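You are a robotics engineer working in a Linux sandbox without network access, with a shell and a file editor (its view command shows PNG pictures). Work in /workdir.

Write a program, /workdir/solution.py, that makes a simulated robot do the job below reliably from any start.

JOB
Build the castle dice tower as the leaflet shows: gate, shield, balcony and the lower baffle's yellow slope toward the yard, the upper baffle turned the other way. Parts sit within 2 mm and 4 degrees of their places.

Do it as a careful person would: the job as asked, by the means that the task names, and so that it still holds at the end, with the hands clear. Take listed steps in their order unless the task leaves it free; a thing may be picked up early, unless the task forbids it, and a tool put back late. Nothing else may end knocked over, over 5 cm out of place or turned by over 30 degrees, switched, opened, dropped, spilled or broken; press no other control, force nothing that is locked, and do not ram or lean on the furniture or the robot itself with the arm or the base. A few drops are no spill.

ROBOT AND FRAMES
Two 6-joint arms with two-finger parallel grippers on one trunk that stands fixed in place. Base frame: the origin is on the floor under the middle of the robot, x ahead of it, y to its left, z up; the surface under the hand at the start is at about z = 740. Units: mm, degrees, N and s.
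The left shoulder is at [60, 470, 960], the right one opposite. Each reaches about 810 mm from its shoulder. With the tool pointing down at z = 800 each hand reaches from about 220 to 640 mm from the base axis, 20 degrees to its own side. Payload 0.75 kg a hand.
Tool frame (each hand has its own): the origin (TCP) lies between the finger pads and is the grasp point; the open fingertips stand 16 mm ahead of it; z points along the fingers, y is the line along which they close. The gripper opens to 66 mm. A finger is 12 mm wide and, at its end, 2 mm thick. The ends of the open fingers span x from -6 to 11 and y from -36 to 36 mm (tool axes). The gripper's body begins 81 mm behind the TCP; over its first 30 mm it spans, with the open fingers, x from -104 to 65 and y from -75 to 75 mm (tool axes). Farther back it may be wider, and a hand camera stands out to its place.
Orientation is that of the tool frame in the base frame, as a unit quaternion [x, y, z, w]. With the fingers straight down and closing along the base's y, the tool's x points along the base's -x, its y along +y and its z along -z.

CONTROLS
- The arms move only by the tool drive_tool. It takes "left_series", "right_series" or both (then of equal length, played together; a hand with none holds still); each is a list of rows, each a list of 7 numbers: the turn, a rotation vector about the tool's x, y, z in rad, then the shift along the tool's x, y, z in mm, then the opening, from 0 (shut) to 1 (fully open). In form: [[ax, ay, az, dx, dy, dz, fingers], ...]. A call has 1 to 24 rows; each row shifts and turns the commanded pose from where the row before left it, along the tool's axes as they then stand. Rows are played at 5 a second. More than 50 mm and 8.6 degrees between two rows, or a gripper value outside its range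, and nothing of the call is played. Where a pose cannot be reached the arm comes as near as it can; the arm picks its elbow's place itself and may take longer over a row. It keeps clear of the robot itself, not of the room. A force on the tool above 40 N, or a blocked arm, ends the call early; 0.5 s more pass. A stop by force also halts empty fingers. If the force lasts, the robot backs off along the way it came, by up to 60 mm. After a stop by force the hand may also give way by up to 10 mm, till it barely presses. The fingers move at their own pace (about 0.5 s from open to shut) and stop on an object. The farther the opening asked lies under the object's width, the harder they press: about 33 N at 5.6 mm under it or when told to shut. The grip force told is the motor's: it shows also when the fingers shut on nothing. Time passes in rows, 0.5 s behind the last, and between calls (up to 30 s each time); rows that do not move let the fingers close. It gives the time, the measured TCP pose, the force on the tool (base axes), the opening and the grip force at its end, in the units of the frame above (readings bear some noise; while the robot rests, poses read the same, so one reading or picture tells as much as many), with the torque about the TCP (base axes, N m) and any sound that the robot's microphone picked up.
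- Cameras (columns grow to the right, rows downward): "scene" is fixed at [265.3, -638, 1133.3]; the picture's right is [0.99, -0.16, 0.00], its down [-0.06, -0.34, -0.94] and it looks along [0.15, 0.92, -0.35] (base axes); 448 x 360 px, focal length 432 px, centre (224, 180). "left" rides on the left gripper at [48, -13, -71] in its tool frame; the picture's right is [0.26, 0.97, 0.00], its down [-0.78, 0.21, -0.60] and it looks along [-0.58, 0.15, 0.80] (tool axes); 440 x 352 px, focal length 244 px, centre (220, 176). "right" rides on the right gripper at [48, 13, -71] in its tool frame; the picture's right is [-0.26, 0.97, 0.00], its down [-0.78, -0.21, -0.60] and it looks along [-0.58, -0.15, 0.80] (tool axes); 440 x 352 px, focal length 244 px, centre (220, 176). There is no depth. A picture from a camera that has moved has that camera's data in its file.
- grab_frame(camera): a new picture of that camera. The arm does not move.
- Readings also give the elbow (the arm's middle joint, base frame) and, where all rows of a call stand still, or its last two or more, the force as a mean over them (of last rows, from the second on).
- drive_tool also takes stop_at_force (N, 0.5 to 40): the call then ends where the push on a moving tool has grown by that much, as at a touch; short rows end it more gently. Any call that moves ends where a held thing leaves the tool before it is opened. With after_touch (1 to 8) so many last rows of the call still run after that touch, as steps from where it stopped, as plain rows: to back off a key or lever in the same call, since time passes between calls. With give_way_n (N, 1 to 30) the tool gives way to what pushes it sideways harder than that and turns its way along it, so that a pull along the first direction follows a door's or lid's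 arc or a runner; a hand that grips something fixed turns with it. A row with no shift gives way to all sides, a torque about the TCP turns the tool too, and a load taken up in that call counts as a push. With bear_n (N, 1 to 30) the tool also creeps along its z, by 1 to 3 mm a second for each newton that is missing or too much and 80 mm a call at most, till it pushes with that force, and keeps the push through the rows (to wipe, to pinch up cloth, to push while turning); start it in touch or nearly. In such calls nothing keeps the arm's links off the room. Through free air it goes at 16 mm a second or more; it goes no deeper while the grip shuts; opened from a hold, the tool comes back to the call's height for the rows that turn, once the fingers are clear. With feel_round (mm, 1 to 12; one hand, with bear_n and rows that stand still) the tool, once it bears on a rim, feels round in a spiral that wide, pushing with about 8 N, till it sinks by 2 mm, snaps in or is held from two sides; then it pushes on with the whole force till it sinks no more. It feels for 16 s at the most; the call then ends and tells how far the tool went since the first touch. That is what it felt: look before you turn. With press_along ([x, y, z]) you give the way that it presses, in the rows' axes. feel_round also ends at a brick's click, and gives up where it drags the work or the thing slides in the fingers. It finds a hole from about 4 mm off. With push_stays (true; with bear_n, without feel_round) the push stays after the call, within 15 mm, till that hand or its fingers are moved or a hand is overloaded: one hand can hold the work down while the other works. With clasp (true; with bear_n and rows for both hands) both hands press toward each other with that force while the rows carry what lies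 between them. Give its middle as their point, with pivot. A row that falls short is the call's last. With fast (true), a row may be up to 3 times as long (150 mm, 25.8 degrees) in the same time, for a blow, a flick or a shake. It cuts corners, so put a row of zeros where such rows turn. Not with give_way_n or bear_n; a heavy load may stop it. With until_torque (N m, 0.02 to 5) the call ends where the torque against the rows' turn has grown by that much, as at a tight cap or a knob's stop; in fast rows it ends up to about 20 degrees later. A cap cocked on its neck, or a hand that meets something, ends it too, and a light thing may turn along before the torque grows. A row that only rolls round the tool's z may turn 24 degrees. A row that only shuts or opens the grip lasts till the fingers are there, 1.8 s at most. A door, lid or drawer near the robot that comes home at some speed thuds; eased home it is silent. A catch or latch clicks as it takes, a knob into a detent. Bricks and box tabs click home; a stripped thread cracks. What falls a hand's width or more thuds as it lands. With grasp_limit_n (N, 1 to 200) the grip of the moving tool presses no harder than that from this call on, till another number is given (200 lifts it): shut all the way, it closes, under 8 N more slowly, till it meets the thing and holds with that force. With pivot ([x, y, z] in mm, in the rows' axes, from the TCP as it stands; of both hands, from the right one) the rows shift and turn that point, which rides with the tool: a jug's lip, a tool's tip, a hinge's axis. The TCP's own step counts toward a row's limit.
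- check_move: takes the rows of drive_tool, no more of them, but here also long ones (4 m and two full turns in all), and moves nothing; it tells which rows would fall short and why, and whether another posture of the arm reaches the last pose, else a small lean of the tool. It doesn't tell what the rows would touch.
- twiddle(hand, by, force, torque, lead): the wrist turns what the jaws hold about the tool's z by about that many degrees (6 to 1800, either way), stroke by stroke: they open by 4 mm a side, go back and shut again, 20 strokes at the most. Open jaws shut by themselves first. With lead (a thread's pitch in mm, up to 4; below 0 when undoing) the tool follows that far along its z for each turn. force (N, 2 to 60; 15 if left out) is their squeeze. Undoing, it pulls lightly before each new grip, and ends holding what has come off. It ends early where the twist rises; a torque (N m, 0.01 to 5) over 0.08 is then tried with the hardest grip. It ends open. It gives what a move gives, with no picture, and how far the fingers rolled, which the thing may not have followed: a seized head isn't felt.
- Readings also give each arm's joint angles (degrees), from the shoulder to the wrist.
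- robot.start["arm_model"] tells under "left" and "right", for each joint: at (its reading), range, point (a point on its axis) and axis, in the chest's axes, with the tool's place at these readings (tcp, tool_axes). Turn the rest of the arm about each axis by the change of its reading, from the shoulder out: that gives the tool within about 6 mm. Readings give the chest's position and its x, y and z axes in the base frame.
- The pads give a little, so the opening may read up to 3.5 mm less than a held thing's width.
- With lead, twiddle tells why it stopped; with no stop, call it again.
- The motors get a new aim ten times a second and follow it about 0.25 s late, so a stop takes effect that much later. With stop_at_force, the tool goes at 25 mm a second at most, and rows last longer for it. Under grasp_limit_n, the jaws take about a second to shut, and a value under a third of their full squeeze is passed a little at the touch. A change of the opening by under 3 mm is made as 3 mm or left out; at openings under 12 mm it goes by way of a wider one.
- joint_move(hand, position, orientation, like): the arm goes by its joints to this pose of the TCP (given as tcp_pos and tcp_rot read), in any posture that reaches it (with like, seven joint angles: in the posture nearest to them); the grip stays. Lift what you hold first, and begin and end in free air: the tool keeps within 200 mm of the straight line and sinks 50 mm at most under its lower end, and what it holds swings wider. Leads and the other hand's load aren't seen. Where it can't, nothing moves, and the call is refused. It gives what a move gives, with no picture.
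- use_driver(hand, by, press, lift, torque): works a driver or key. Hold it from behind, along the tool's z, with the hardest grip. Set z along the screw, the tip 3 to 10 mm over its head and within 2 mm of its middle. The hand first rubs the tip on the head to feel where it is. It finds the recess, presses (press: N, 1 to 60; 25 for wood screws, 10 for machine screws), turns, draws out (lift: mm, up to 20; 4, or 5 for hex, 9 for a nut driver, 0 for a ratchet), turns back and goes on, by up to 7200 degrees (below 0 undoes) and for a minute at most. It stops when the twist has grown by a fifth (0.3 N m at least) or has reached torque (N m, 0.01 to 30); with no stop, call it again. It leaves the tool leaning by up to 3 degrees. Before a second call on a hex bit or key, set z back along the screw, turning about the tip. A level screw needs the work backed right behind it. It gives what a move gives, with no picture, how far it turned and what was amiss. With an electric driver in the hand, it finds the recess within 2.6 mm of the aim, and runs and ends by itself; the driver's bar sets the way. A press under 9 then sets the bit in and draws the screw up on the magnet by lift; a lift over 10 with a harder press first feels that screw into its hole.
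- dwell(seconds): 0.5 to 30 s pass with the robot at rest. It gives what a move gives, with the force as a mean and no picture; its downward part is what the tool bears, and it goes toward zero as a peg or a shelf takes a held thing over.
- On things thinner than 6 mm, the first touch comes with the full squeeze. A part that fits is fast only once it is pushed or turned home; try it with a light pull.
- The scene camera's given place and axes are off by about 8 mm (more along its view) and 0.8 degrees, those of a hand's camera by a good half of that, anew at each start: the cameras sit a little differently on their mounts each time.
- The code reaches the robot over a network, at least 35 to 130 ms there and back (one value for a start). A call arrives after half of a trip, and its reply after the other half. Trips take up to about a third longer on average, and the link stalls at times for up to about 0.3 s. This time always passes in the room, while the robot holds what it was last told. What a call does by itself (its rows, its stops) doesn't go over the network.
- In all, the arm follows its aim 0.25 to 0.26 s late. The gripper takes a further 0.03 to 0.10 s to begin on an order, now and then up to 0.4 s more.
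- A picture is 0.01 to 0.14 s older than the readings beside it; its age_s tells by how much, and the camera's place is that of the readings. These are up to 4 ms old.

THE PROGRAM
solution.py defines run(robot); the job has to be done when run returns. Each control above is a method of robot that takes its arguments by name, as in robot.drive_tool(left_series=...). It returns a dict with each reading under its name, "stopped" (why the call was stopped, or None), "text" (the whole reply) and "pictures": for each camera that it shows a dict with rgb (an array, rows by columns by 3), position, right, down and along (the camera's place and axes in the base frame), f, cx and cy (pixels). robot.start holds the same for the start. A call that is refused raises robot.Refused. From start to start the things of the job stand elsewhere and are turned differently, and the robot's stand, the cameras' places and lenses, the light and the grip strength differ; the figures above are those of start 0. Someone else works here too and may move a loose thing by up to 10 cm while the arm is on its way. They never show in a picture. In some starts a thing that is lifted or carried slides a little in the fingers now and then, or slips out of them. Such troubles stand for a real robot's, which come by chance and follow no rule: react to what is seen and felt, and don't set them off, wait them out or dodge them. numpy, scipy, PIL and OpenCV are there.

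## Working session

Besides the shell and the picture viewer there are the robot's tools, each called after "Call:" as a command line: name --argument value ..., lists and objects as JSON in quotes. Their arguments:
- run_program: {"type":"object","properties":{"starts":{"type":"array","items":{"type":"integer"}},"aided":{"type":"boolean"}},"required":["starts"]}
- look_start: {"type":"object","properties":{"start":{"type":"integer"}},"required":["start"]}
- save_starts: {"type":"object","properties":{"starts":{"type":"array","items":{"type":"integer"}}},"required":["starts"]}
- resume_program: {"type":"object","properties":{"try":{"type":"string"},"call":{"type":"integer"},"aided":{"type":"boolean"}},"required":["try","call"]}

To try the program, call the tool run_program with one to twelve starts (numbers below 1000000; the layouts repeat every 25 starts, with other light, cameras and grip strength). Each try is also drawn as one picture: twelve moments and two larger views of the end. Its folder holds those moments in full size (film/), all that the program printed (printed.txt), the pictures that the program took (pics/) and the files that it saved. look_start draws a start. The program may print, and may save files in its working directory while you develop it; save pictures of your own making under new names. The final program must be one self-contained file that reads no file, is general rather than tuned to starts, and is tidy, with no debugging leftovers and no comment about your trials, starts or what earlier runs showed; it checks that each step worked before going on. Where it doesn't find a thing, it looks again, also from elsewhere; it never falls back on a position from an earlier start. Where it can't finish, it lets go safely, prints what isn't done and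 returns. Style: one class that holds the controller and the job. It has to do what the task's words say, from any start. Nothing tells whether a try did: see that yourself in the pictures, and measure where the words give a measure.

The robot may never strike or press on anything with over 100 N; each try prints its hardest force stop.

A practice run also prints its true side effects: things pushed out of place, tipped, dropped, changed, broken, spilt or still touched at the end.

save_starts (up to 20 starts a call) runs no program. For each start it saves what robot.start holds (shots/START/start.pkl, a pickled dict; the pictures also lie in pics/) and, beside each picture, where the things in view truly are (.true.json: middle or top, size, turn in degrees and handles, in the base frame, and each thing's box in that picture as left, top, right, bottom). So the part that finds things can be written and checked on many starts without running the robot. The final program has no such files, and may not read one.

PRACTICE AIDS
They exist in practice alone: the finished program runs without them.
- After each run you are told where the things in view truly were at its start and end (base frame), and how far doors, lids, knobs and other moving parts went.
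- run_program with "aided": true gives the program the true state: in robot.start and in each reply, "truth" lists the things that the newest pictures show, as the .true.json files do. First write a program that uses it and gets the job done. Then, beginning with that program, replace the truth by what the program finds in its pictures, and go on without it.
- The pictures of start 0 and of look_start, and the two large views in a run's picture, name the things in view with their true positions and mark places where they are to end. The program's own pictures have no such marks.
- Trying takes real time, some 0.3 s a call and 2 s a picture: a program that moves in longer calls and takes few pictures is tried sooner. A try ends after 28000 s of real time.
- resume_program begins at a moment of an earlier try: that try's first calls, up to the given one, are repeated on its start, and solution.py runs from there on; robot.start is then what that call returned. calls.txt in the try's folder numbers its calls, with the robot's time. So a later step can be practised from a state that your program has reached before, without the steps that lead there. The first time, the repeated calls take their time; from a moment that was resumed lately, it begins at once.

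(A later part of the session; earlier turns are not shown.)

```bash
cd /workdir; cat shapes.py fing.py dev.py solution.py; ls runs/007_start0 runs/007_start0/pics
```

```text
from vis import *
P0=dict(a=27,b=33,wall=4.5,ledge=2.3,lip=3,ch=0.9,hg=42,hs=30,hb=18,reb=2,rebz=3.3,
 arch=17,archz=17,trim=3.2,
 sl_y0=-28.5,sl_z0=20,sl_y1=2,sl_z1=6,sl_t=2,
 bal_x=15,bal_y=42,bal_z0=4,bal_z1=15,bal_t=2,
 sh_x=7,sh_z1=24,sh_zm=14,sh_z0=6,win_x=17,win_r=3.5,win_z0=10,win_z1=19,
 ra=21.5,rb=27.5,rh=31,r0=3,rflat=4,
 ca=48,cb=76,cz=12,cin=1,cw=5,cwz=24,cmz=29,cy=-10,rim_y=33,cm=4,cms=14.3,cmy0=-57.5,cmyd=14.5,gy=-10,
 ba=29,bb=35,bz0=5,bz1=14,bmz=20,bmt=5,bmw=4,bmx=25,bmy=15.5,blk=16,blkz=23,pegr=3.5,pegz=30,pegc=0.7,bin=6.5,
 tr=7.5,tz=18,trr=10,tcz=32,ttz=37,ttr=1.2)
def build(P):
    p=Bag(**P)
    def lip(z,paint,a=p.a,b=p.b):
        return frame(a,b,[(-p.wall,z),(-p.ledge,z),(-p.ledge,z+p.lip-p.ch),(-p.ledge-p.ch,z+p.lip),(-p.wall,z+p.lip)],paint)
    def rect(o0,o1,z0,z1): return [(o0,z0),(o1,z0),(o1,z1),(o0,z1)]
    def storey(h,paint=STONE,sides=(0,1,2,3)):
        return frame(p.a,p.b,rect(-p.wall,0,p.rebz,h),paint,sides)+frame(p.a,p.b,rect(-p.reb,0,0,p.rebz),paint,sides)+lip(h,paint)
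    S={}
    g=storey(p.hg,sides=(1,2,3)); t=np.linspace(0,np.pi,9)
    for s in(-1,1):
        g+=[block(s*p.arch,s*p.a,-p.b,-p.b+p.wall,p.rebz,p.hg),block(s*p.arch,s*p.a,-p.b,-p.b+p.reb,0,p.rebz)]
    for a0,a1 in zip(t,t[1:]):
        pts=[(p.arch*np.cos(a),p.archz+p.arch*np.sin(a)) for a in(a0,a1)]
        g.append(plate(pts+[(x,p.hg) for x,_ in pts],-p.b,-p.b+p.wall,STONE))
    S['gate']=g
    S['baffle']=storey(p.hb,WOOD)+[(np.array([(x,y,z-d) for x in(-p.a+p.wall,p.a-p.wall) for y,z in((-p.b+p.wall,p.sl_z0),(p.sl_y1,p.sl_z1)) for d in(0,p.sl_t)]),YELLOW)]
    def window(x,r,z0,z1): return plate([(x-r,z0),(x+r,z0)]+[(x+r*np.cos(a),z1+r*np.sin(a)) for a in np.linspace(0,np.pi,5)],-p.b-0.2,-p.b,DARK)
    S['shield']=storey(p.hs)+[plate([(-p.sh_x,p.sh_z1),(p.sh_x,p.sh_z1),(p.sh_x,p.sh_zm),(0,p.sh_z0),(-p.sh_x,p.sh_zm)],-p.b-0.3,-p.b,RED)]+[window(s*p.win_x,p.win_r,p.win_z0,p.win_z1) for s in(-1,1)]
    S['balcony']=storey(p.hs)+[block(-p.bal_x,p.bal_x,-p.bal_y,-p.b,p.bal_z0,p.bal_z0+2,BLUE),block(-p.bal_x,p.bal_x,-p.bal_y,-p.bal_y+p.bal_t,p.bal_z0+2,p.bal_z1,BLUE)]+[block(s*p.bal_x,s*(p.bal_x-p.bal_t),-p.bal_y+p.bal_t,-p.b,p.bal_z0+2,p.bal_z1,BLUE) for s in(-1,1)]
    S['ramp']=[(np.array([(x,y,z) for x in(-p.ra,p.ra) for y,z in((-p.rb,0),(p.rb,0),(p.rb,p.rh),(p.rb-p.rflat,p.rh),(-p.rb,p.r0))]),BEIGE)]
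    x1=p.ca-p.cin; y1=-p.cb+p.cin
    c=[block(-p.ca,p.ca,-p.cb,p.cb,0,p.cz),block(-x1,x1,y1,y1+p.cw,p.cz,p.cwz)]
    for s in(-1,1):
        c.append(block(s*x1,s*(x1-p.cw),y1+p.cw,p.cy,p.cz,p.cwz))
        c+=[block(s*x1,s*(x1-p.cw),p.cmy0+k*p.cmyd-p.cm,p.cmy0+k*p.cmyd+p.cm,p.cwz,p.cmz) for k in range(4)]
    c+=[block(k*p.cms-p.cm,k*p.cms+p.cm,y1,y1+p.cw,p.cwz,p.cmz) for k in range(-3,4)]
    c.append(block(-x1+p.cw,x1-p.cw,y1+p.cw,p.gy,p.cz,p.cz+0.2,GRASS))
    c+=[(v+[0,p.rim_y,0],k) for v,k in lip(p.cz,STONE)]
    S['yard']=c
    b=frame(p.a,p.b,rect(-p.reb,0,0,p.rebz))+frame(p.a,p.b,rect(-p.wall,0,p.rebz,p.bz0))+frame(p.ba,p.bb,rect(-p.bin,0,p.bz0,p.bz1))
    for s in(-1,1):
        b+=[block(k*p.bmx-p.bmw,k*p.bmx+p.bmw,s*p.bb,s*(p.bb-p.bmt),p.bz1,p.bmz) for k in(-1,-1/3,1/3,1) if not(k==1 and s==1)]
        b+=[block(s*p.ba,s*(p.ba-p.bmt),k*p.bmy-p.bmw,k*p.bmy+p.bmw,p.bz1,p.bmz) for k in(-1,0,1) if not(k==1 and s==1)]
    b+=[block(p.ba-p.blk,p.ba,p.bb-p.blk,p.bb,p.bz1,p.blkz),lathe(p.ba-p.blk/2,p.bb-p.blk/2,[(p.pegr,p.blkz),(p.pegr,p.pegz-p.pegc),(p.pegr-p.pegc,p.pegz)])]
    S['crown']=b
    S['turret']=[lathe(0,0,[(p.tr,0),(p.tr,p.tz)]),lathe(0,0,[(p.trr,p.tz),(p.ttr,p.tcz)],RED),lathe(0,0,[(p.ttr,p.tcz),(0.3,p.ttz)],YELLOW,6)]
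    return S
NAME={'castle courtyard':'yard','beige ramp':'ramp','gate storey':'gate','baffle floor':'baffle','shield storey':'shield','balcony storey':'balcony','battlements':'crown','red roofed turret':'turret'}
def truth_poses(truth,M):
    out=[]
    for t in truth:
        if t['name'] in NAME:
            n=NAME[t['name']]; R=turn('z',t['yaw']); c=M[n].centre
            if n=='balcony': c=np.array([0,-4.5,0])
            else: c=np.zeros(3)
            out.append((n,pose(np.r_[t['centre'][:2],t['foot_top_z'][0]]-R@c,R)))
    return out
from vis import *
def mount(h):
    s=1 if h=='left' else -1
    R=Rotation.from_matrix(np.c_[[0.256*s,0.9667,0],[-0.7757,0.2054*s,-0.5968],[-0.5769,0.1528*s,0.8024]]).as_matrix()
    return pose((48,-13*s,-71),R)
DX=3
def finger(s):
    blade=[(x,y,16) for x in(-4.9,5.1) for y in(0.1,1.4)]+[(x,y,-40) for x in(-23.6,16.6) for y in(4.9,24.4)]
    knuckle=[(x,y,z) for x,z in((16.6,-40),(24,-48),(26,-55),(24,-61),(18,-66),(18,-81),(-25,-81),(-28,-55),(-23.6,-40)) for y in(4.5,28)]
    return model([((np.array(p)+[DX,0,0])*[1,s,1],FINGER) for p in(blade,knuckle)])
FING={s:finger(s) for s in(1,-1)}
def fingers(eye,gap): return [(FING[s],inverse(eye)@pose((0,s*gap/2,0))) for s in(1,-1)]
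def calibrate(pic,grey,h,gap):
    from scipy.optimize import minimize
    t=np.linspace(0,1,25)[:,None]
    lines=[((-4.9,.1,16),(-17,3.2,-20)),((-4.9,.1,16),(5.1,.1,16)),((5.1,1.4,16),(11.5,14.2,-15))]
    pts=[];ins=[]
    for s in(1,-1):
        for a,b in lines:
            tt=t[::4] if a[2]==b[2] else t
            pts.append(((1-tt)*a+tt*b+[DX,gap/2,0])*[1,s,1]); ins.append(np.repeat([np.subtract(b,a)*[1,s,1]],len(tt),0))
    pts=np.vstack(pts); dirs=np.vstack(ins); core=np.c_[np.full(len(pts),DX),np.sign(pts[:,1])*(gap/2+6),np.full(len(pts),-10)]
    g=np.log(grey.astype(np.float32)+10)
    def cost(x,img,w):
        T=inverse(mount(h)@twist(np.r_[x[:3],x[3:]/1000])); uv=project(pic,apply(T,pts)); d=project(pic,apply(T,pts+0.01*dirs))-uv
        n=np.c_[-d[:,1],d[:,0]]/np.linalg.norm(d,axis=1,keepdims=True); n*=np.sign(((uv-project(pic,apply(T,core)))*n).sum(1))[:,None]
        from scipy.ndimage import map_coordinates
        v=[map_coordinates(img,(uv+o*w*n).T[::-1],order=1,mode='nearest') for o in(1,-1)]
        return -np.tanh(v[0]-v[1]).mean()+0.0005*((x[:3]/6)**2).sum()+0.002*((x[3:]/7)**2).sum()
    x=np.zeros(6)
    for w in(16,6,2.5,1):
        img=cv2.GaussianBlur(g,(0,0),w*0.7)
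        if w>2: r=minimize(lambda y:cost(np.r_[y,0,0,0],img,w),x[:3],method='Powell'); x[:3]=r.x
        else: r=minimize(cost,x,args=(img,w),method='BFGS'); x=r.x
    return mount(h)@twist(np.r_[x[:3],x[3:]/1000]),-r.fun
import numpy as np, pickle
from scipy.spatial.transform import Rotation as Rot
DOWN=np.diag([-1.,1,-1])
SH={'left':np.array([60,470,960.]),'right':np.array([60,-470,960.])}
L1,L2,L3,OFF=305.9,300.,199.7,np.radians(11.31)
def rz(a): return Rot.from_euler('z',a,degrees=True).as_matrix()
def ry(a): return Rot.from_euler('y',a,degrees=True).as_matrix()
def rx(a): return Rot.from_euler('x',a,degrees=True).as_matrix()
def ik(h,p,R):
    w=p-L3*R[:,2]-SH[h]; r=np.hypot(w[0],w[1]); d=np.hypot(r,w[2])
    if d>L1+L2-0.5: return None
    az=np.arctan2(w[1],w[0])
    up=np.arctan2(r,w[2])-np.arccos((L1*L1+d*d-L2*L2)/(2*L1*d))
    fore=np.arctan2(r-L1*np.sin(up),w[2]-L1*np.cos(up))
    M=(rz(np.degrees(az))@ry(np.degrees(fore))).T@R
    q5=np.arctan2(M[1,2],M[0,2]); q6=np.arccos(M[2,2]); q7=np.arctan2(M[2,1],-M[2,0])
    return np.degrees([az,up-OFF,fore-up+OFF,q5,q6,q7])
def ok(h,p,R,m=3):
    q=ik(h,p,R)
    return q is not None and -104+m<q[1]<70-m and 20<q[2]<178-m and abs(q[3])<120 and 12<q[4]<126-m and abs(q[5])<175-m
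CAMP={'left':np.array([48,-13,-71.]),'right':np.array([48,13,-71.])}
ALONG={'left':np.array([-0.577,0.1525,0.8025]),'right':np.array([-0.577,-0.1525,0.8025])}
BODY=np.array([[x,y,z] for x in(-104,65) for y in(-75,75) for z in(-81,-111)]+[[x,y,16] for x in(-6,11) for y in(-36,36)]+[[65,0,-55]],float)
class X:
    def __init__(s,robot):
        s.r=robot; s.last=robot.start; s.log=[]
        s.op={'left':1,'right':1}
    def pose(s,h):
        return np.array(s.last[h+'_tcp_pos'],float), Rot.from_quat(s.last[h+'_tcp_rot']).as_matrix()
    def path(s,h,poses,verbose=True,**k):
        p0,R0=s.pose(h); rows=[]
        for p,R in poses:
            rv=Rot.from_matrix(R0.T@R).as_rotvec()
            n=int(max(1,np.ceil(np.linalg.norm(p-p0)/35),np.ceil(np.degrees(np.linalg.norm(rv))/8)))
            Rc=R0
            for i in range(n):
                rows.append([float(v) for v in [*(rv/n),*(Rc.T@(p-p0)/n),s.op[h]]]); Rc=Rc@Rot.from_rotvec(rv/n).as_matrix()
            p0,R0=p,R
        for i in range(0,len(rows),24):
            s.last=s.r.drive_tool(**{h+'_series':rows[i:i+24]},**k)
            if s.last['stopped']: break
        q,Q=s.pose(h)
        if verbose: print(h,'cmd',np.round(p,1),'err',np.round(q-p,1),np.round(np.degrees(Rot.from_matrix(Q@R.T).as_rotvec()),2),s.last['stopped'],s.last['clock'],s.last[h+'_wrist_force'])
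    def move(s,h,p,R,**k): s.path(h,[(np.array(p,float),R)],**k)
    def travel(s,h,p,R,zsafe=880):
        p0,R0=s.pose(h); q0=ik(h,p0,R0); q1=ik(h,p,R)
        if q0 is None:
            j=s.last[h+'_joint angles']; sg=-1 if h=='left' else 1
            q0=np.array([sg*j[0],j[1],j[3],-sg*-j[4],j[5],sg*j[6]])
        n=int(max(2,np.abs(q1-q0).max()/6))
        poses=[]
        for i in range(1,n+1):
            pp,RR=fk(h,q0+(q1-q0)*i/n)
            if i<n:
                low=(BODY@RR.T+pp)[:,2].min()
                pp=pp+[0,0,max(0,805-low)]
            poses.append((pp,RR))
        s.path(h,poses)
    def view(s,h,target,d,az,lean,roll=0):
        R=rz(az)@ry(-lean)@rx(roll)@DOWN
        cp=np.array(target)-d*(R@ALONG[h])
        return cp-R@CAMP[h],R
    def grab(s,h,tag=None):
        o=s.r.grab_frame(camera=h); s.log.append(dict(tag=tag,cam=h,pic=o['pictures'][h],truth=o.get('truth'),read={k:v for k,v in s.last.items() if k not in('pictures','text','truth')})); return o
    def save(s): pickle.dump(s.log,open('log.pkl','wb'))
def fk(h,q):
    az,q2,q4,q5,q6,q7=q; up=np.radians(q2)+OFF; fore=np.radians(q2+q4)
    w=rz(az)@np.array([L1*np.sin(up)+L2*np.sin(fore),0,L1*np.cos(up)+L2*np.cos(fore)])+SH[h]
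    R=rz(az)@ry(q2+q4)@rz(q5)@ry(q6)@rz(q7)
    return w+L3*R[:,2],R
import sys; sys.path.insert(0,'/workdir')
from dev import *
def run(robot):
    x=X(robot); h='left'
    x.travel('right',np.array([300,-450,1000.]),DOWN)
    cmd=list(x.pose(h)); rec=[]; op=[1]
    def play(qs):
        rows=[]
        for q in qs:
            p,R=fk(h,q)
            rows.append([float(v) for v in [*Rot.from_matrix(cmd[1].T@R).as_rotvec(),*(cmd[1].T@(p-cmd[0])),op[0]]]); cmd[:]=p,R
        for i in range(0,len(rows),24): x.last=robot.drive_tool(left_series=rows[i:i+24])
    def go(q,n=1,tag=None):
        q0=ik(h,*cmd); play([q0+(q-q0)*i/n for i in range(1,n+1)])
        rec.append((tag,q.copy(),ik(h,*x.pose(h)),x.pose(h)[0],x.last['left_joint angles']))
    q=ik(h,np.array([352,112,835.]),rz(-20)@DOWN)
    go(q,20)
    for j,pre,st in((0,0.5,0.04),(1,2.5,0.05),(2,1.2,0.05),(3,1,0.1),(4,1,0.1),(5,1,0.1)):
        e=np.eye(6)[j]
        for sg in(1,-1):
            q=q+sg*pre*e; go(q,2,(j,sg))
            for k in range(12):
                q=q+sg*st*e; go(q,1,(j,sg))
    pickle.dump(rec,open('rec.pkl','wb'))
    off=np.array([0.11,-0.76,1.25,-1.41,-2.11,0.96]); lo=np.array([-.15,-.45,-.5,.15,-.3,-.4]); hi=np.array([.15,1.75,.2,.6,.5,0.05])
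    def goto(p,R,n=None,fine=2):
        qt=ik(h,np.array(p,float),R)-off
        for k in range(1+fine):
            qm=ik(h,*x.pose(h)); q0=ik(h,*cmd)
            c=np.where(np.abs(qt-qm)<0.1,q0,qt-np.where(qt>qm,lo,hi))
            go(c,int(max(2,np.abs(c-q0).max()/3.5)))
        print('goto',np.round(p),(fk(h,ik(h,*x.pose(h))+off)[0]-p).round(1),x.last['stopped'],x.last['left_finger_gap'])
    def grip(o):
        op[0]=o; x.last=robot.drive_tool(left_series=[[0,0,0,0,0,0,o]]*2); print('gap',x.last['left_finger_gap'],x.last['left_grip_force'])
    for name,c,yaw,z,o in(('gate',(396,261.5),36.5-90,783,1),('crown',(560.1,172.4),73.6-90,760,1),('turret',(537.4,103.7),-40,762,0.6)):
        R=rz(yaw)@DOWN; c=np.array(c)-3*R[:2,0]
        grip(o); goto([*c,840],R); x.grab(h,name); goto([*c,z+30],R); goto([*c,z],R); x.grab(h,name); grip(0); x.grab(h,name)
        goto([*c,850],R,fine=0); x.grab(h,name)
        S=np.array([380,40,930.]); Rs=rz(-60)@ry(-70)@DOWN
        goto(S,Rs,fine=0)
        tgt=S+Rs[:,2]*(20 if name=='turret' else 30)
        for az,lean,d in((95,35,135),(125,45,135)):
            p,Rv=x.view('right',tgt,d,az,lean); print(ok('right',p,Rv)); x.travel('right',p,Rv); x.grab('right',name)
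        x.travel('right',np.array([330,-300,950.]),rz(60)@DOWN)
        goto([*c,850],R); goto([*c,z+1],R); grip(o); goto([*c,850],R,fine=0)
    x.save()
runs/007_start0:
calls.txt
film
film.png
pics
printed.txt
rec.pkl
solution.py

runs/007_start0/pics:
000_left.json
000_left.png
000_right.json
000_right.png
000_scene.json
000_scene.png
188_left.json
188_left.png
195_left.json
195_left.png
197_left.json
197_left.png
200_left.json
200_left.png
205_right.json
205_right.png
207_right.json
207_right.png
225_left.json
225_left.png
232_left.json
232_left.png
234_left.json
234_left.png
237_left.json
237_left.png
243_right.json
243_right.png
245_right.json
245_right.png
```

```bash
cd /workdir; cat show.py; python - <<'E'
import pickle,numpy as np
np.set_printoptions(suppress=True,linewidth=200,precision=2)
rec=pickle.load(open('runs/007_start0/rec.pkl','rb'))
import itertools
for tag,g in itertools.groupby(rec,key=lambda r:r[0]):
    g=list(g)
    if tag is None: continue
    j=tag[0]
    print(tag,'cmd',np.array([r[1][j] for r in g])-g[0][1][j]); print('     meas',np.array([r[2][j] for r in g])-g[0][1][j])
E
cat runs/007_start0/printed.txt | head -60
python show.py tmp/a.png 1.6 3 runs/007_start0/pics/{188,195,197,200,225,232,234,237}_left.png; python show.py tmp/b.png 2 2 runs/007_start0/pics/{205,207,243,245}_right.png
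```

```text
import sys, cv2, numpy as np
# usage: show.py out scale cols files...
out=sys.argv[1]; s=float(sys.argv[2]); cols=int(sys.argv[3])
ims=[cv2.imread(f) for f in sys.argv[4:]]
H=max(i.shape[0] for i in ims); W=max(i.shape[1] for i in ims)
ims=[cv2.resize(cv2.copyMakeBorder(i,0,H-i.shape[0],0,W-i.shape[1],cv2.BORDER_CONSTANT),None,fx=s,fy=s,interpolation=cv2.INTER_CUBIC) for i in ims]
while len(ims)%cols: ims.append(np.zeros_like(ims[0]))
cv2.imwrite(out,np.vstack([np.hstack(ims[i:i+cols]) for i in range(0,len(ims),cols)]))
(0, 1) cmd [0.   0.04 0.08 0.12 0.16 0.2  0.24 0.28 0.32 0.36 0.4  0.44 0.48]
     meas [-0.29 -0.29 -0.14 -0.04 -0.04  0.07  0.08  0.16  0.21  0.21  0.3   0.3   0.32]
(0, -1) cmd [ 0.   -0.04 -0.08 -0.12 -0.16 -0.2  -0.24 -0.28 -0.32 -0.36 -0.4  -0.44 -0.48]
     meas [ 0.27  0.22  0.22  0.05  0.03  0.01  0.01  0.01 -0.21 -0.21 -0.21 -0.3  -0.3 ]
(1, 1) cmd [0.   0.05 0.1  0.15 0.2  0.25 0.3  0.35 0.4  0.45 0.5  0.55 0.6 ]
     meas [-0.83 -0.71 -0.49 -0.52 -0.2  -0.15 -0.15 -0.15 -0.13 -0.13 -0.12 -0.05 -0.06]
(1, -1) cmd [ 0.   -0.05 -0.1  -0.15 -0.2  -0.25 -0.3  -0.35 -0.4  -0.45 -0.5  -0.55 -0.6 ]
     meas [1.85 1.73 1.73 1.73 1.51 1.51 1.51 1.51 1.51 1.26 1.15 1.15 1.15]
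(2, 1) cmd [0.   0.05 0.1  0.15 0.2  0.25 0.3  0.35 0.4  0.45 0.5  0.55 0.6 ]
     meas [-0.66 -0.4  -0.33 -0.06 -0.06 -0.09 -0.    0.02  0.17  0.17  0.17  0.34  0.34]
(2, -1) cmd [ 0.   -0.05 -0.1  -0.15 -0.2  -0.25 -0.3  -0.35 -0.4  -0.45 -0.5  -0.55 -0.6 ]
     meas [ 0.14  0.04  0.04 -0.23 -0.23 -0.17 -0.17 -0.17 -0.36 -0.31 -0.31 -0.4  -0.4 ]
(3, 1) cmd [0.  0.1 0.2 0.3 0.4 0.5 0.6 0.7 0.8 0.9 1.  1.1 1.2]
     meas [0.08 0.18 0.18 0.18 0.57 0.57 0.57 0.57 0.57 1.13 1.13 1.13 1.13]
(3, -1) cmd [ 0.  -0.1 -0.2 -0.3 -0.4 -0.5 -0.6 -0.7 -0.8 -0.9 -1.  -1.1 -1.2]
     meas [ 0.45  0.45  0.45  0.07  0.07  0.07 -0.13 -0.13 -0.41 -0.61 -0.61 -0.61 -0.61]
(4, 1) cmd [0.  0.1 0.2 0.3 0.4 0.5 0.6 0.7 0.8 0.9 1.  1.1 1.2]
     meas [0.06 0.22 0.22 0.22 0.22 0.42 0.42 0.32 0.31 0.93 0.91 0.91 0.86]
(4, -1) cmd [ 0.  -0.1 -0.2 -0.3 -0.4 -0.5 -0.6 -0.7 -0.8 -0.9 -1.  -1.1 -1.2]
     meas [ 0.44  0.44  0.05  0.07  0.07 -0.03 -0.03 -0.5  -0.6  -0.6  -0.59 -0.69 -0.69]
(5, 1) cmd [0.  0.1 0.2 0.3 0.4 0.5 0.6 0.7 0.8 0.9 1.  1.1 1.2]
     meas [-0.4  -0.26 -0.26 -0.26 -0.26 -0.26  0.29  0.29  0.29  0.29  0.29  0.29  0.29]
(5, -1) cmd [ 0.  -0.1 -0.2 -0.3 -0.4 -0.5 -0.6 -0.7 -0.8 -0.9 -1.  -1.1 -1.2]
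     meas [-0.1  -0.56 -0.56 -0.56 -0.56 -0.56 -0.56 -1.07 -1.07 -1.11 -1.11 -1.22 -1.1 ]
right cmd [ 300. -450. 1000.] err [ 1.2  1.8 -2.5] [0.69 0.69 0.23] None 4.2 [10.8, 1.6, 3.3]
gap 66.0 0.0
goto [398. 259. 840.] [-0.7 -0.4  0.7] None 66.0
goto [398. 259. 813.] [-0.6 -0.3  0.4] None 66.0
goto [398. 259. 783.] [ 0.5 -1.1  1. ] None 66.0
gap 52.9 33.2
goto [398. 259. 850.] [-0.5  0.5  0.9] None 52.9
goto [380.  40. 930.] [0.7 1.5 2.3] None 52.9
True
right cmd [390.5 -30.8 933.2] err [ 1.7 -5.9  4.1] [-0.64 -0.75 -0.3 ] None 168.6 [-9.9, -10.7, -0.5]
True
right cmd [415.1 -27.7 925. ] err [-0.1  4.3 -0.8] [ 0.06 -0.23  0.  ] None 170.5 [-17.5, -11.4, -0.6]
right cmd [ 330. -300.  950.] err [ 1.7  2.3 -7.1] [0.34 1.25 0.41] None 173.4 [9.5, 6.6, 0.2]
goto [398. 259. 850.] [ 1.5 -1.5  0.9] None 52.9
goto [398. 259. 784.] [-1.4  0.1 -0.1] None 52.9
gap 65.8 0.0
goto [398. 259. 850.] [-0.4 -1.   1. ] None 65.8
gap 65.8 0.1
goto [563. 172. 840.] [-0.5  0.7 -0.6] None 65.8
goto [563. 172. 790.] [-0.8 -0.1 -2.9] None 65.8
goto [563. 172. 760.] [-1.  -0.3  0.2] None 65.8
gap 56.8 33.2
goto [563. 172. 850.] [-1.4 -1.8 -5.9] None 56.8
goto [380.  40. 930.] [1.9 1.6 0.1] None 56.8
True
right cmd [390.5 -30.8 933.2] err [ 1.3 -5.8  7.8] [-0.55 -0.93 -0.53] None 222.9 [-9.7, -10.6, 0.3]
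True
right cmd [415.1 -27.7 925. ] err [-0.7  3.6 -0.5] [ 0.35 -0.38 -0.12] None 224.6 [-15.8, -12.1, -0.5]
right cmd [ 330. -300.  950.] err [ 3.1  3.4 -6.4] [0.02 1.34 0.93] None 227.6 [10.4, 8.0, 0.6]
goto [563. 172. 850.] [-1.6 -0.1 -4.2] None 56.8
goto [563. 172. 761.] [ 1.  -1.4 -0.5] None 56.8
gap 66.0 0.0
goto [563. 172. 850.] [-1.2 -0.5 -5.2] None 66.0
gap 40.0 0.0
Traceback (most recent call last):
  File "solution.py", line 37, in run
    grip(o); goto([*c,840],R); x.grab(h,name); goto([*c,z+30],R); goto([*c,z],R); x.grab(h,name); grip(0); x.grab(h,name)
             ~~~~^^^^^^^^^^^^
  File "solution.py", line 27, in goto
    qt=ik(h,np.array(p,float),R)-off
       ~~~~~~~~~~~~~~~~~~~~~~~~~^~~~
TypeError: unsupported operand type(s) for -: 'NoneType' and 'float'
```

View /workdir/tmp/a.png

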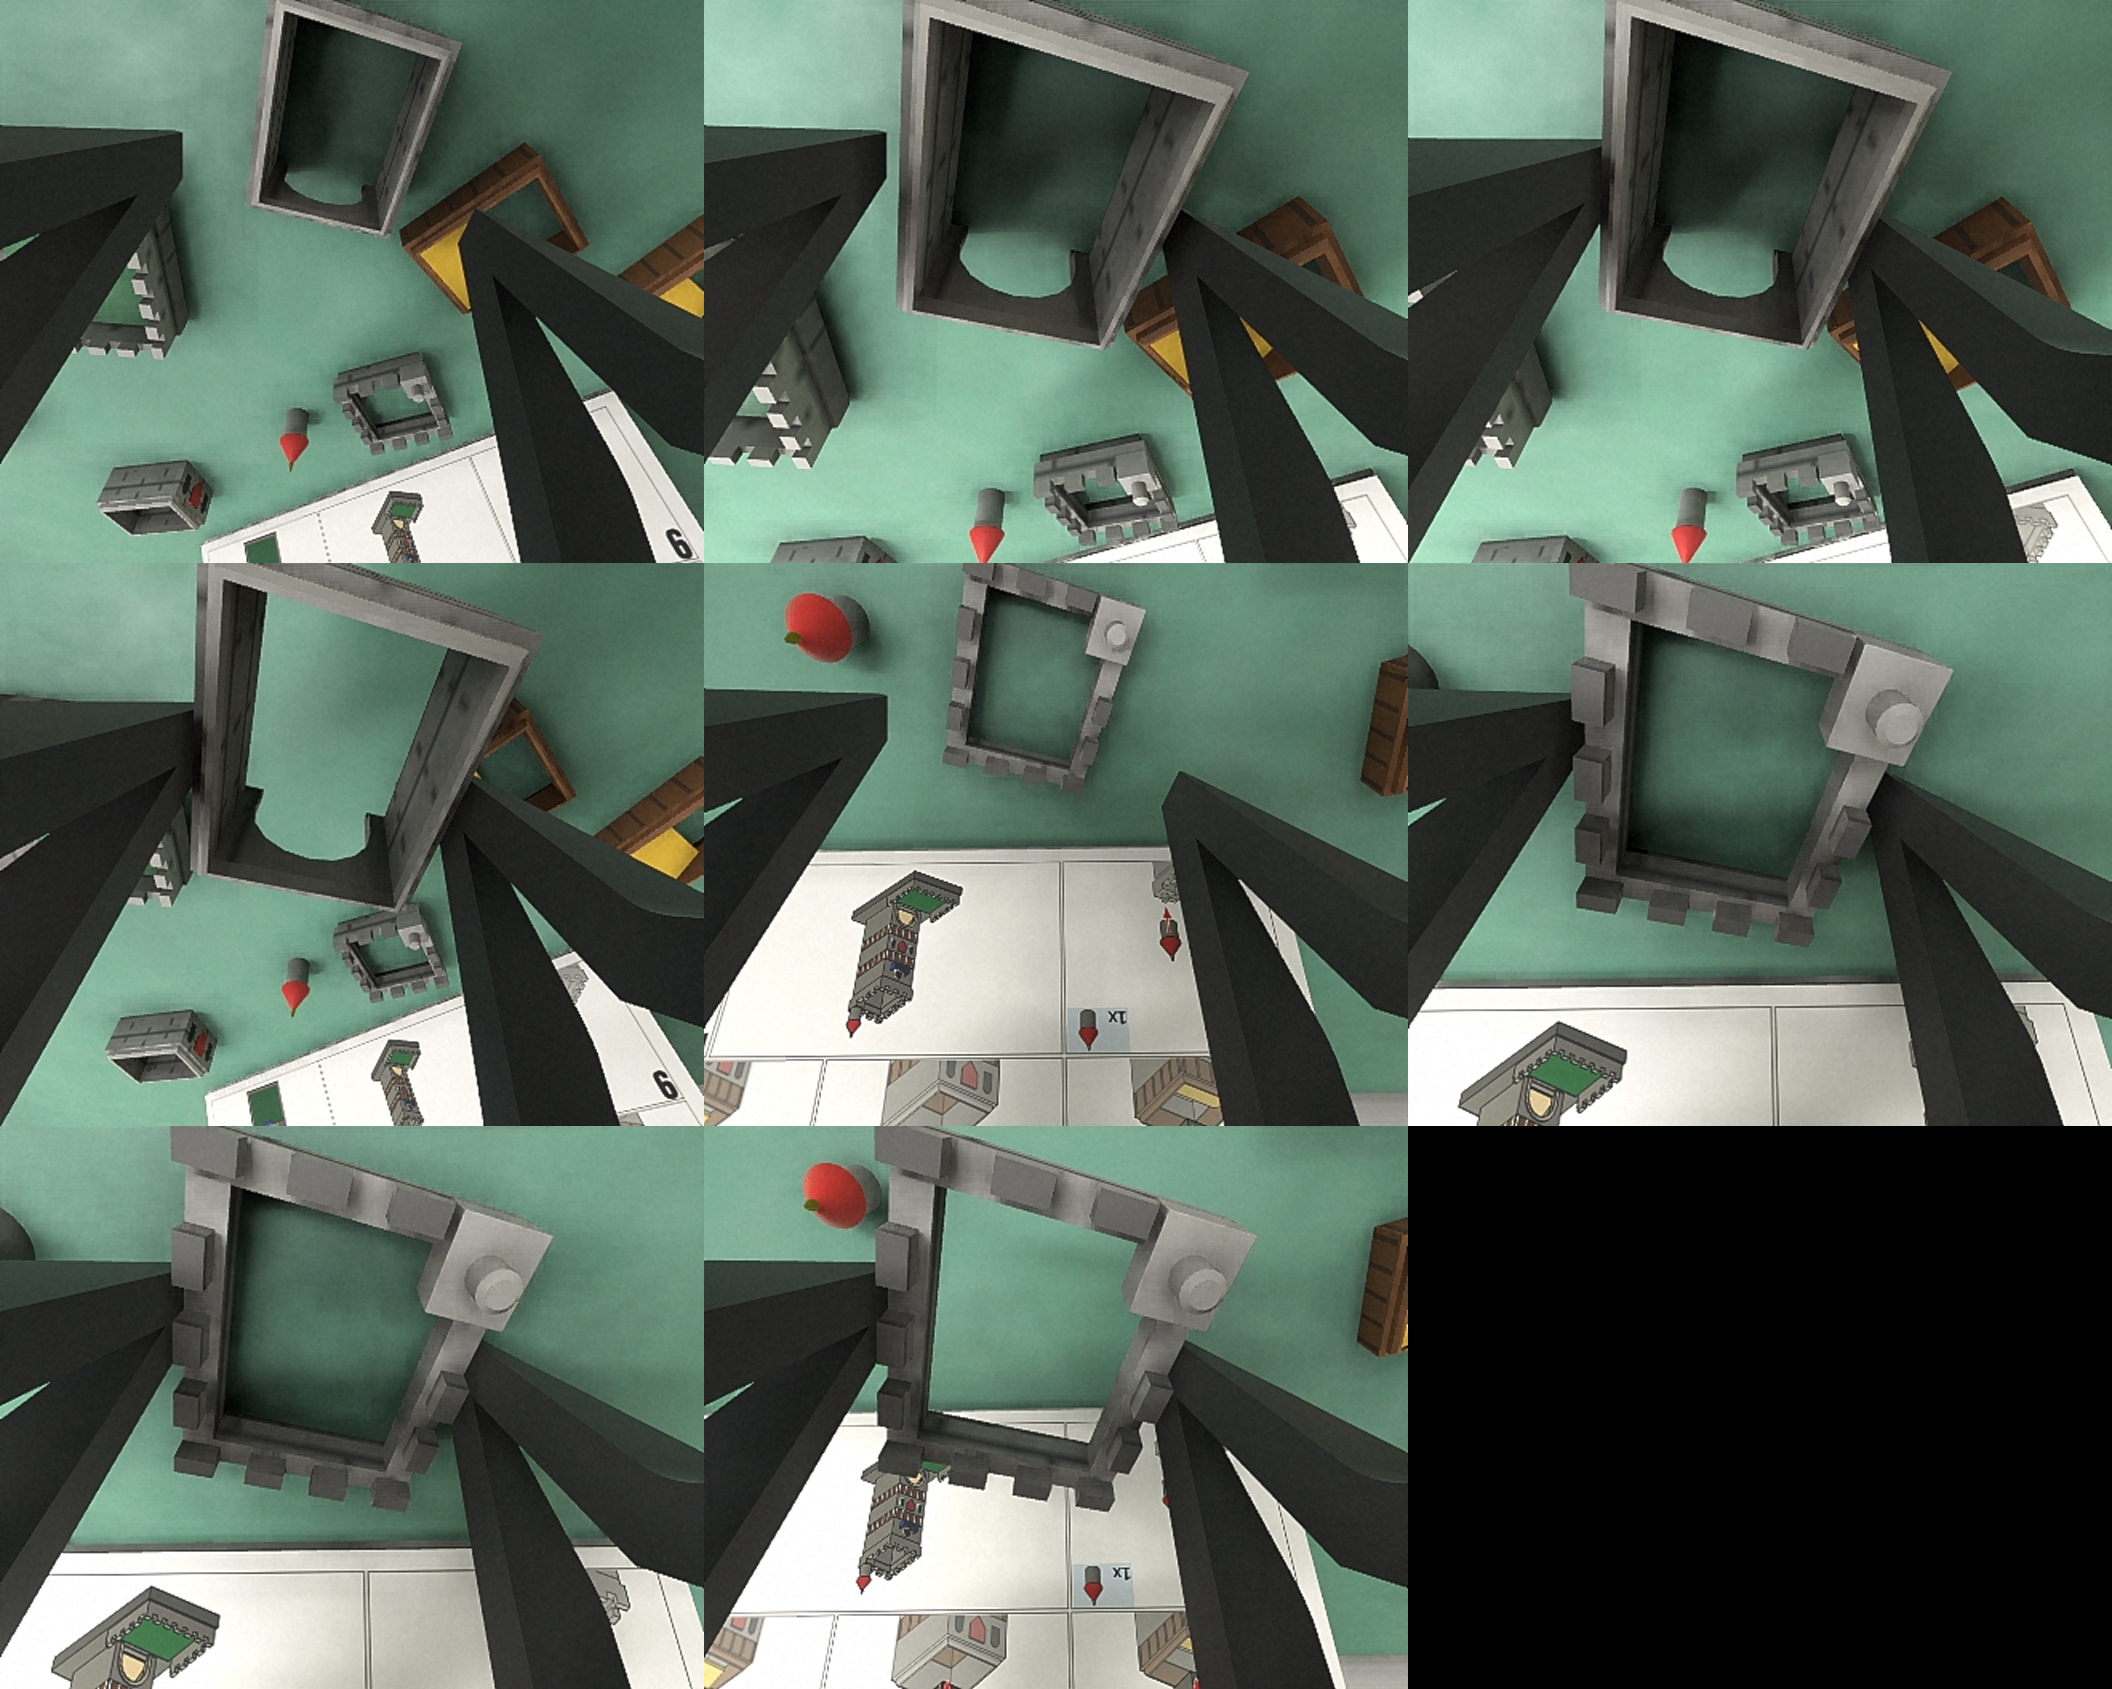

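View /workdir/tmp/b.png

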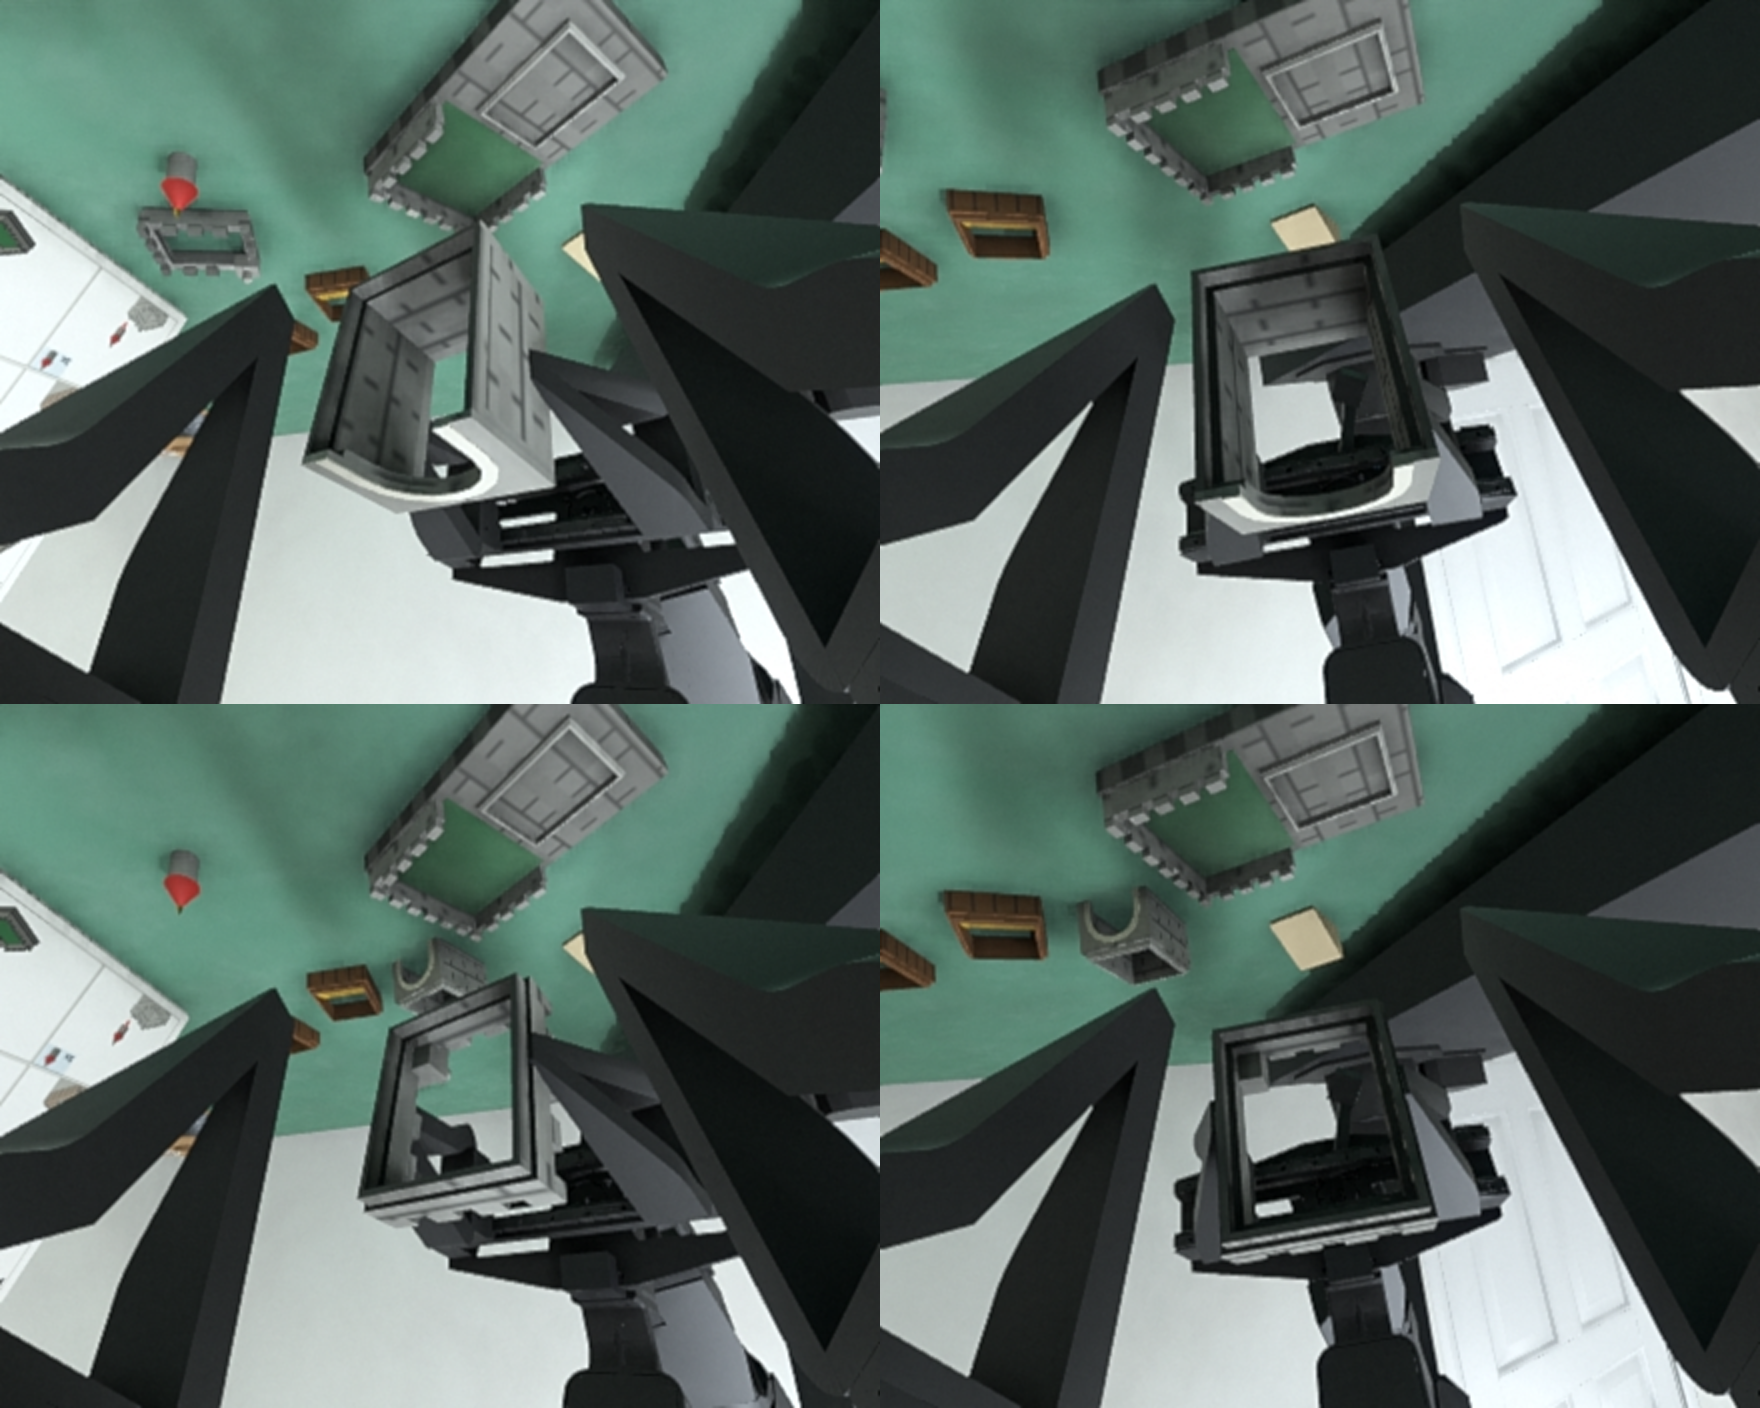

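```bash
cd /workdir; python - <<'E'
import cv2,numpy as np
ims=[]
for n,(x,y) in (('205',(140,100)),('207',(140,110)),('243',(165,125)),('245',(150,135))):
    im=cv2.imread(f'runs/007_start0/pics/{n}_right.png')[y:y+160,x:x+150]
    im=(255*(im/255.)**0.5).astype(np.uint8)
    ims.append(cv2.resize(im,None,fx=6,fy=6,interpolation=cv2.INTER_CUBIC))
cv2.imwrite('tmp/a.png',np.vstack([np.hstack(ims[:2]),np.hstack(ims[2:])]))
E
cat ba.py; python -c "
import pickle
P,W,C=pickle.load(open('tmp/ba.pkl','rb')); print({k:round(float(v),2) for k,v in P.items()})"
```

```text
import pickle,time,json,sys
from shapes import *
L=pickle.load(open('runs/004_start0/log.pkl','rb')); mask=pickle.load(open('tmp/mask0.pkl','rb'))
P=dict(P0); P.update(gy=-3,cy=-9)
M={k:model(v) for k,v in build(P).items()}
W=truth_poses(json.load(open('shots/0/pics/000_scene.true.json'))['things'],M)
C=pickle.load(open('tmp/cams4.pkl','rb'))
try: P1,W,C=pickle.load(open('tmp/ba.pkl','rb')); P.update(P1)
except FileNotFoundError: pass
for a in sys.argv[2:]: k,v=a.split('='); P[k]=float(v)
fixed={'a','b','ca','cb','ba','bb','trim','sl_y0'}
keys=[k for k in P if k not in fixed]
bad={23,32}
pics=[]
for l in L:
    pic=picture(l['pic']); pic.mask=mask[l['cam']]; pics.append(pic)
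def verts(P): return {k:np.vstack([p for p,_ in v]) for k,v in build(P).items()}
for it in range(int(sys.argv[1])):
    M={k:model(v) for k,v in build(P).items()}; V0=verts(P)
    dV={n:np.zeros((len(keys),)+V0[n].shape) for n in V0}
    for q,k in enumerate(keys):
        V=verts({**P,k:P[k]+0.01})
        for n in V: dV[n][q]=(V[n]-V0[n])/0.01
    nP=len(keys); nW=3*len(W); N=nP+nW+6*len(L)+2
    A=np.zeros((N,N)); b=np.zeros(N); qs=[]
    for i,pic in enumerate(pics):
        if i in bad: continue
        things=[(M[n],inverse(C[i])@T) for n,T in W]
        want=[k for k,(m,T) in enumerate(things) if np.linalg.norm(apply(T,m.centre))<280]
        if it==0:
            best=None
            for tr in range(6):
                rng=np.random.default_rng(tr); pv=apply(things[want[0]][1],[0,0,20]); d=rng.standard_normal(6)*([1,1,3,.02,.02,.005])*(tr>0)
                f=fit(pic,[(m,moved(T,d,np.array([0,0,130]))) for m,T in things],want,2,1.5,3)
                if best is None or f.quality>best.quality: best=f
            C[i]=W[want[0]][1]@inverse(best.things[want[0]][1]); things=[(M[n],inverse(C[i])@T) for n,T in W]
        e=outline(pic,things,want); t,score,s=evidence(pic,e,5)
        at,q=peaks(t,score,s,np.zeros(len(e.k)),1.5 if it<3 else 0.9); w=q*e.w; qs.append(w.sum()/e.w.sum())
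        J=np.zeros((len(at),N)); Jc=jacobian(pic,e.c,e.n,np.zeros(3)); J[:,nP+nW+6*i:nP+nW+6*i+6]=Jc
        un=(e.uv-pic.c)/pic.f
        J[:,-2]=(un*e.n).sum(1); J[:,-1]=(un*e.n).sum(1)*(un**2).sum(1)
        for k in want:
            sel=e.k==k; m,T=things[k]; idx=e.idx[sel]; g=Jc[sel,:3]@T[:3,:3]
            dp=dV[W[k][0]][:,m.i[idx]]*(1-m.t[idx])+dV[W[k][0]][:,m.j[idx]]*m.t[idx]
            J[sel,:nP]=np.einsum('qnj,nj->nq',dp,g)
            J[sel,nP+3*k:nP+3*k+3]=np.c_[g[:,:2],np.cross(m.p[idx],g)[:,2]]
        A+=(J.T*w)@J; b+=J.T@(w*at)
    reg=np.r_[np.full(nP,5.),np.tile([3,3,1e4],len(W)),np.tile([.1,.1,.1,100,100,100],len(L)),1e9,1e9]
    d=np.linalg.solve(A+np.diag(reg),b); sd=np.sqrt(np.diag(np.linalg.inv(A+np.diag(reg))))
    reg[-2:]=1e-3; d2=np.linalg.solve(A+np.diag(reg),b)
    for q,k in enumerate(keys): P[k]+=d[q]
    W=[(n,T@twist(np.r_[d[nP+3*k:nP+3*k+2],0,0,0,d[nP+3*k+2]])) for k,(n,T) in enumerate(W)]
    C=[c@inverse(twist(d[nP+nW+6*i:nP+nW+6*i+6])) for i,c in enumerate(C)]
    print(it,np.mean(qs).round(3),'df,k1',d2[-2:].round(2))
print(np.round(qs,2))
print(' '.join(f'{k}={P[k]:.2f}({sd[q]:.2f})' for q,k in enumerate(keys)))
print([(n,T[:2,3].round(1).tolist(),round(np.degrees(np.arctan2(T[1,0],T[0,0])),1)) for n,T in W])
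pickle.dump((P,W,C),open('tmp/ba.pkl','wb'))
{'a': 27.0, 'b': 33.0, 'wall': 4.94, 'ledge': 2.44, 'lip': 4.76, 'ch': 1.36, 'hg': 39.35, 'hs': 29.33, 'hb': 15.28, 'reb': 1.05, 'rebz': 3.25, 'arch': 16.85, 'archz': 15.82, 'trim': 3.2, 'sl_y0': -28.5, 'sl_z0': 20.37, 'sl_y1': 2.98, 'sl_z1': 6.81, 'sl_t': 0.61, 'bal_x': 14.36, 'bal_y': 42.67, 'bal_z0': 9.72, 'bal_z1': 15.52, 'bal_t': 2.41, 'sh_x': 7.3, 'sh_z1': 26.27, 'sh_zm': 14.0, 'sh_z0': 6.0, 'win_x': 17.0, 'win_r': 3.5, 'win_z0': 10.0, 'win_z1': 19.0, 'ra': 21.74, 'rb': 27.25, 'rh': 31.28, 'r0': 3.5, 'rflat': 4.07, 'ca': 48.0, 'cb': 76.0, 'cz': 14.07, 'cin': 1.68, 'cw': 5.13, 'cwz': 27.13, 'cmz': 32.22, 'cy': -8.06, 'rim_y': 32.22, 'cm': 4.07, 'cms': 14.06, 'cmy0': -56.17, 'cmyd': 14.04, 'gy': -4.08, 'ba': 29.0, 'bb': 35.0, 'bz0': 3.72, 'bz1': 14.24, 'bmz': 20.11, 'bmt': 5.0, 'bmw': 4.51, 'bmx': 24.47, 'bmy': 15.93, 'blk': 15.61, 'blkz': 20.84, 'pegr': 3.56, 'pegz': 28.23, 'pegc': -0.07, 'bin': 7.11, 'tr': 7.83, 'tz': 19.93, 'trr': 9.97, 'tcz': 35.11, 'ttz': 39.82, 'ttr': 1.52}
```

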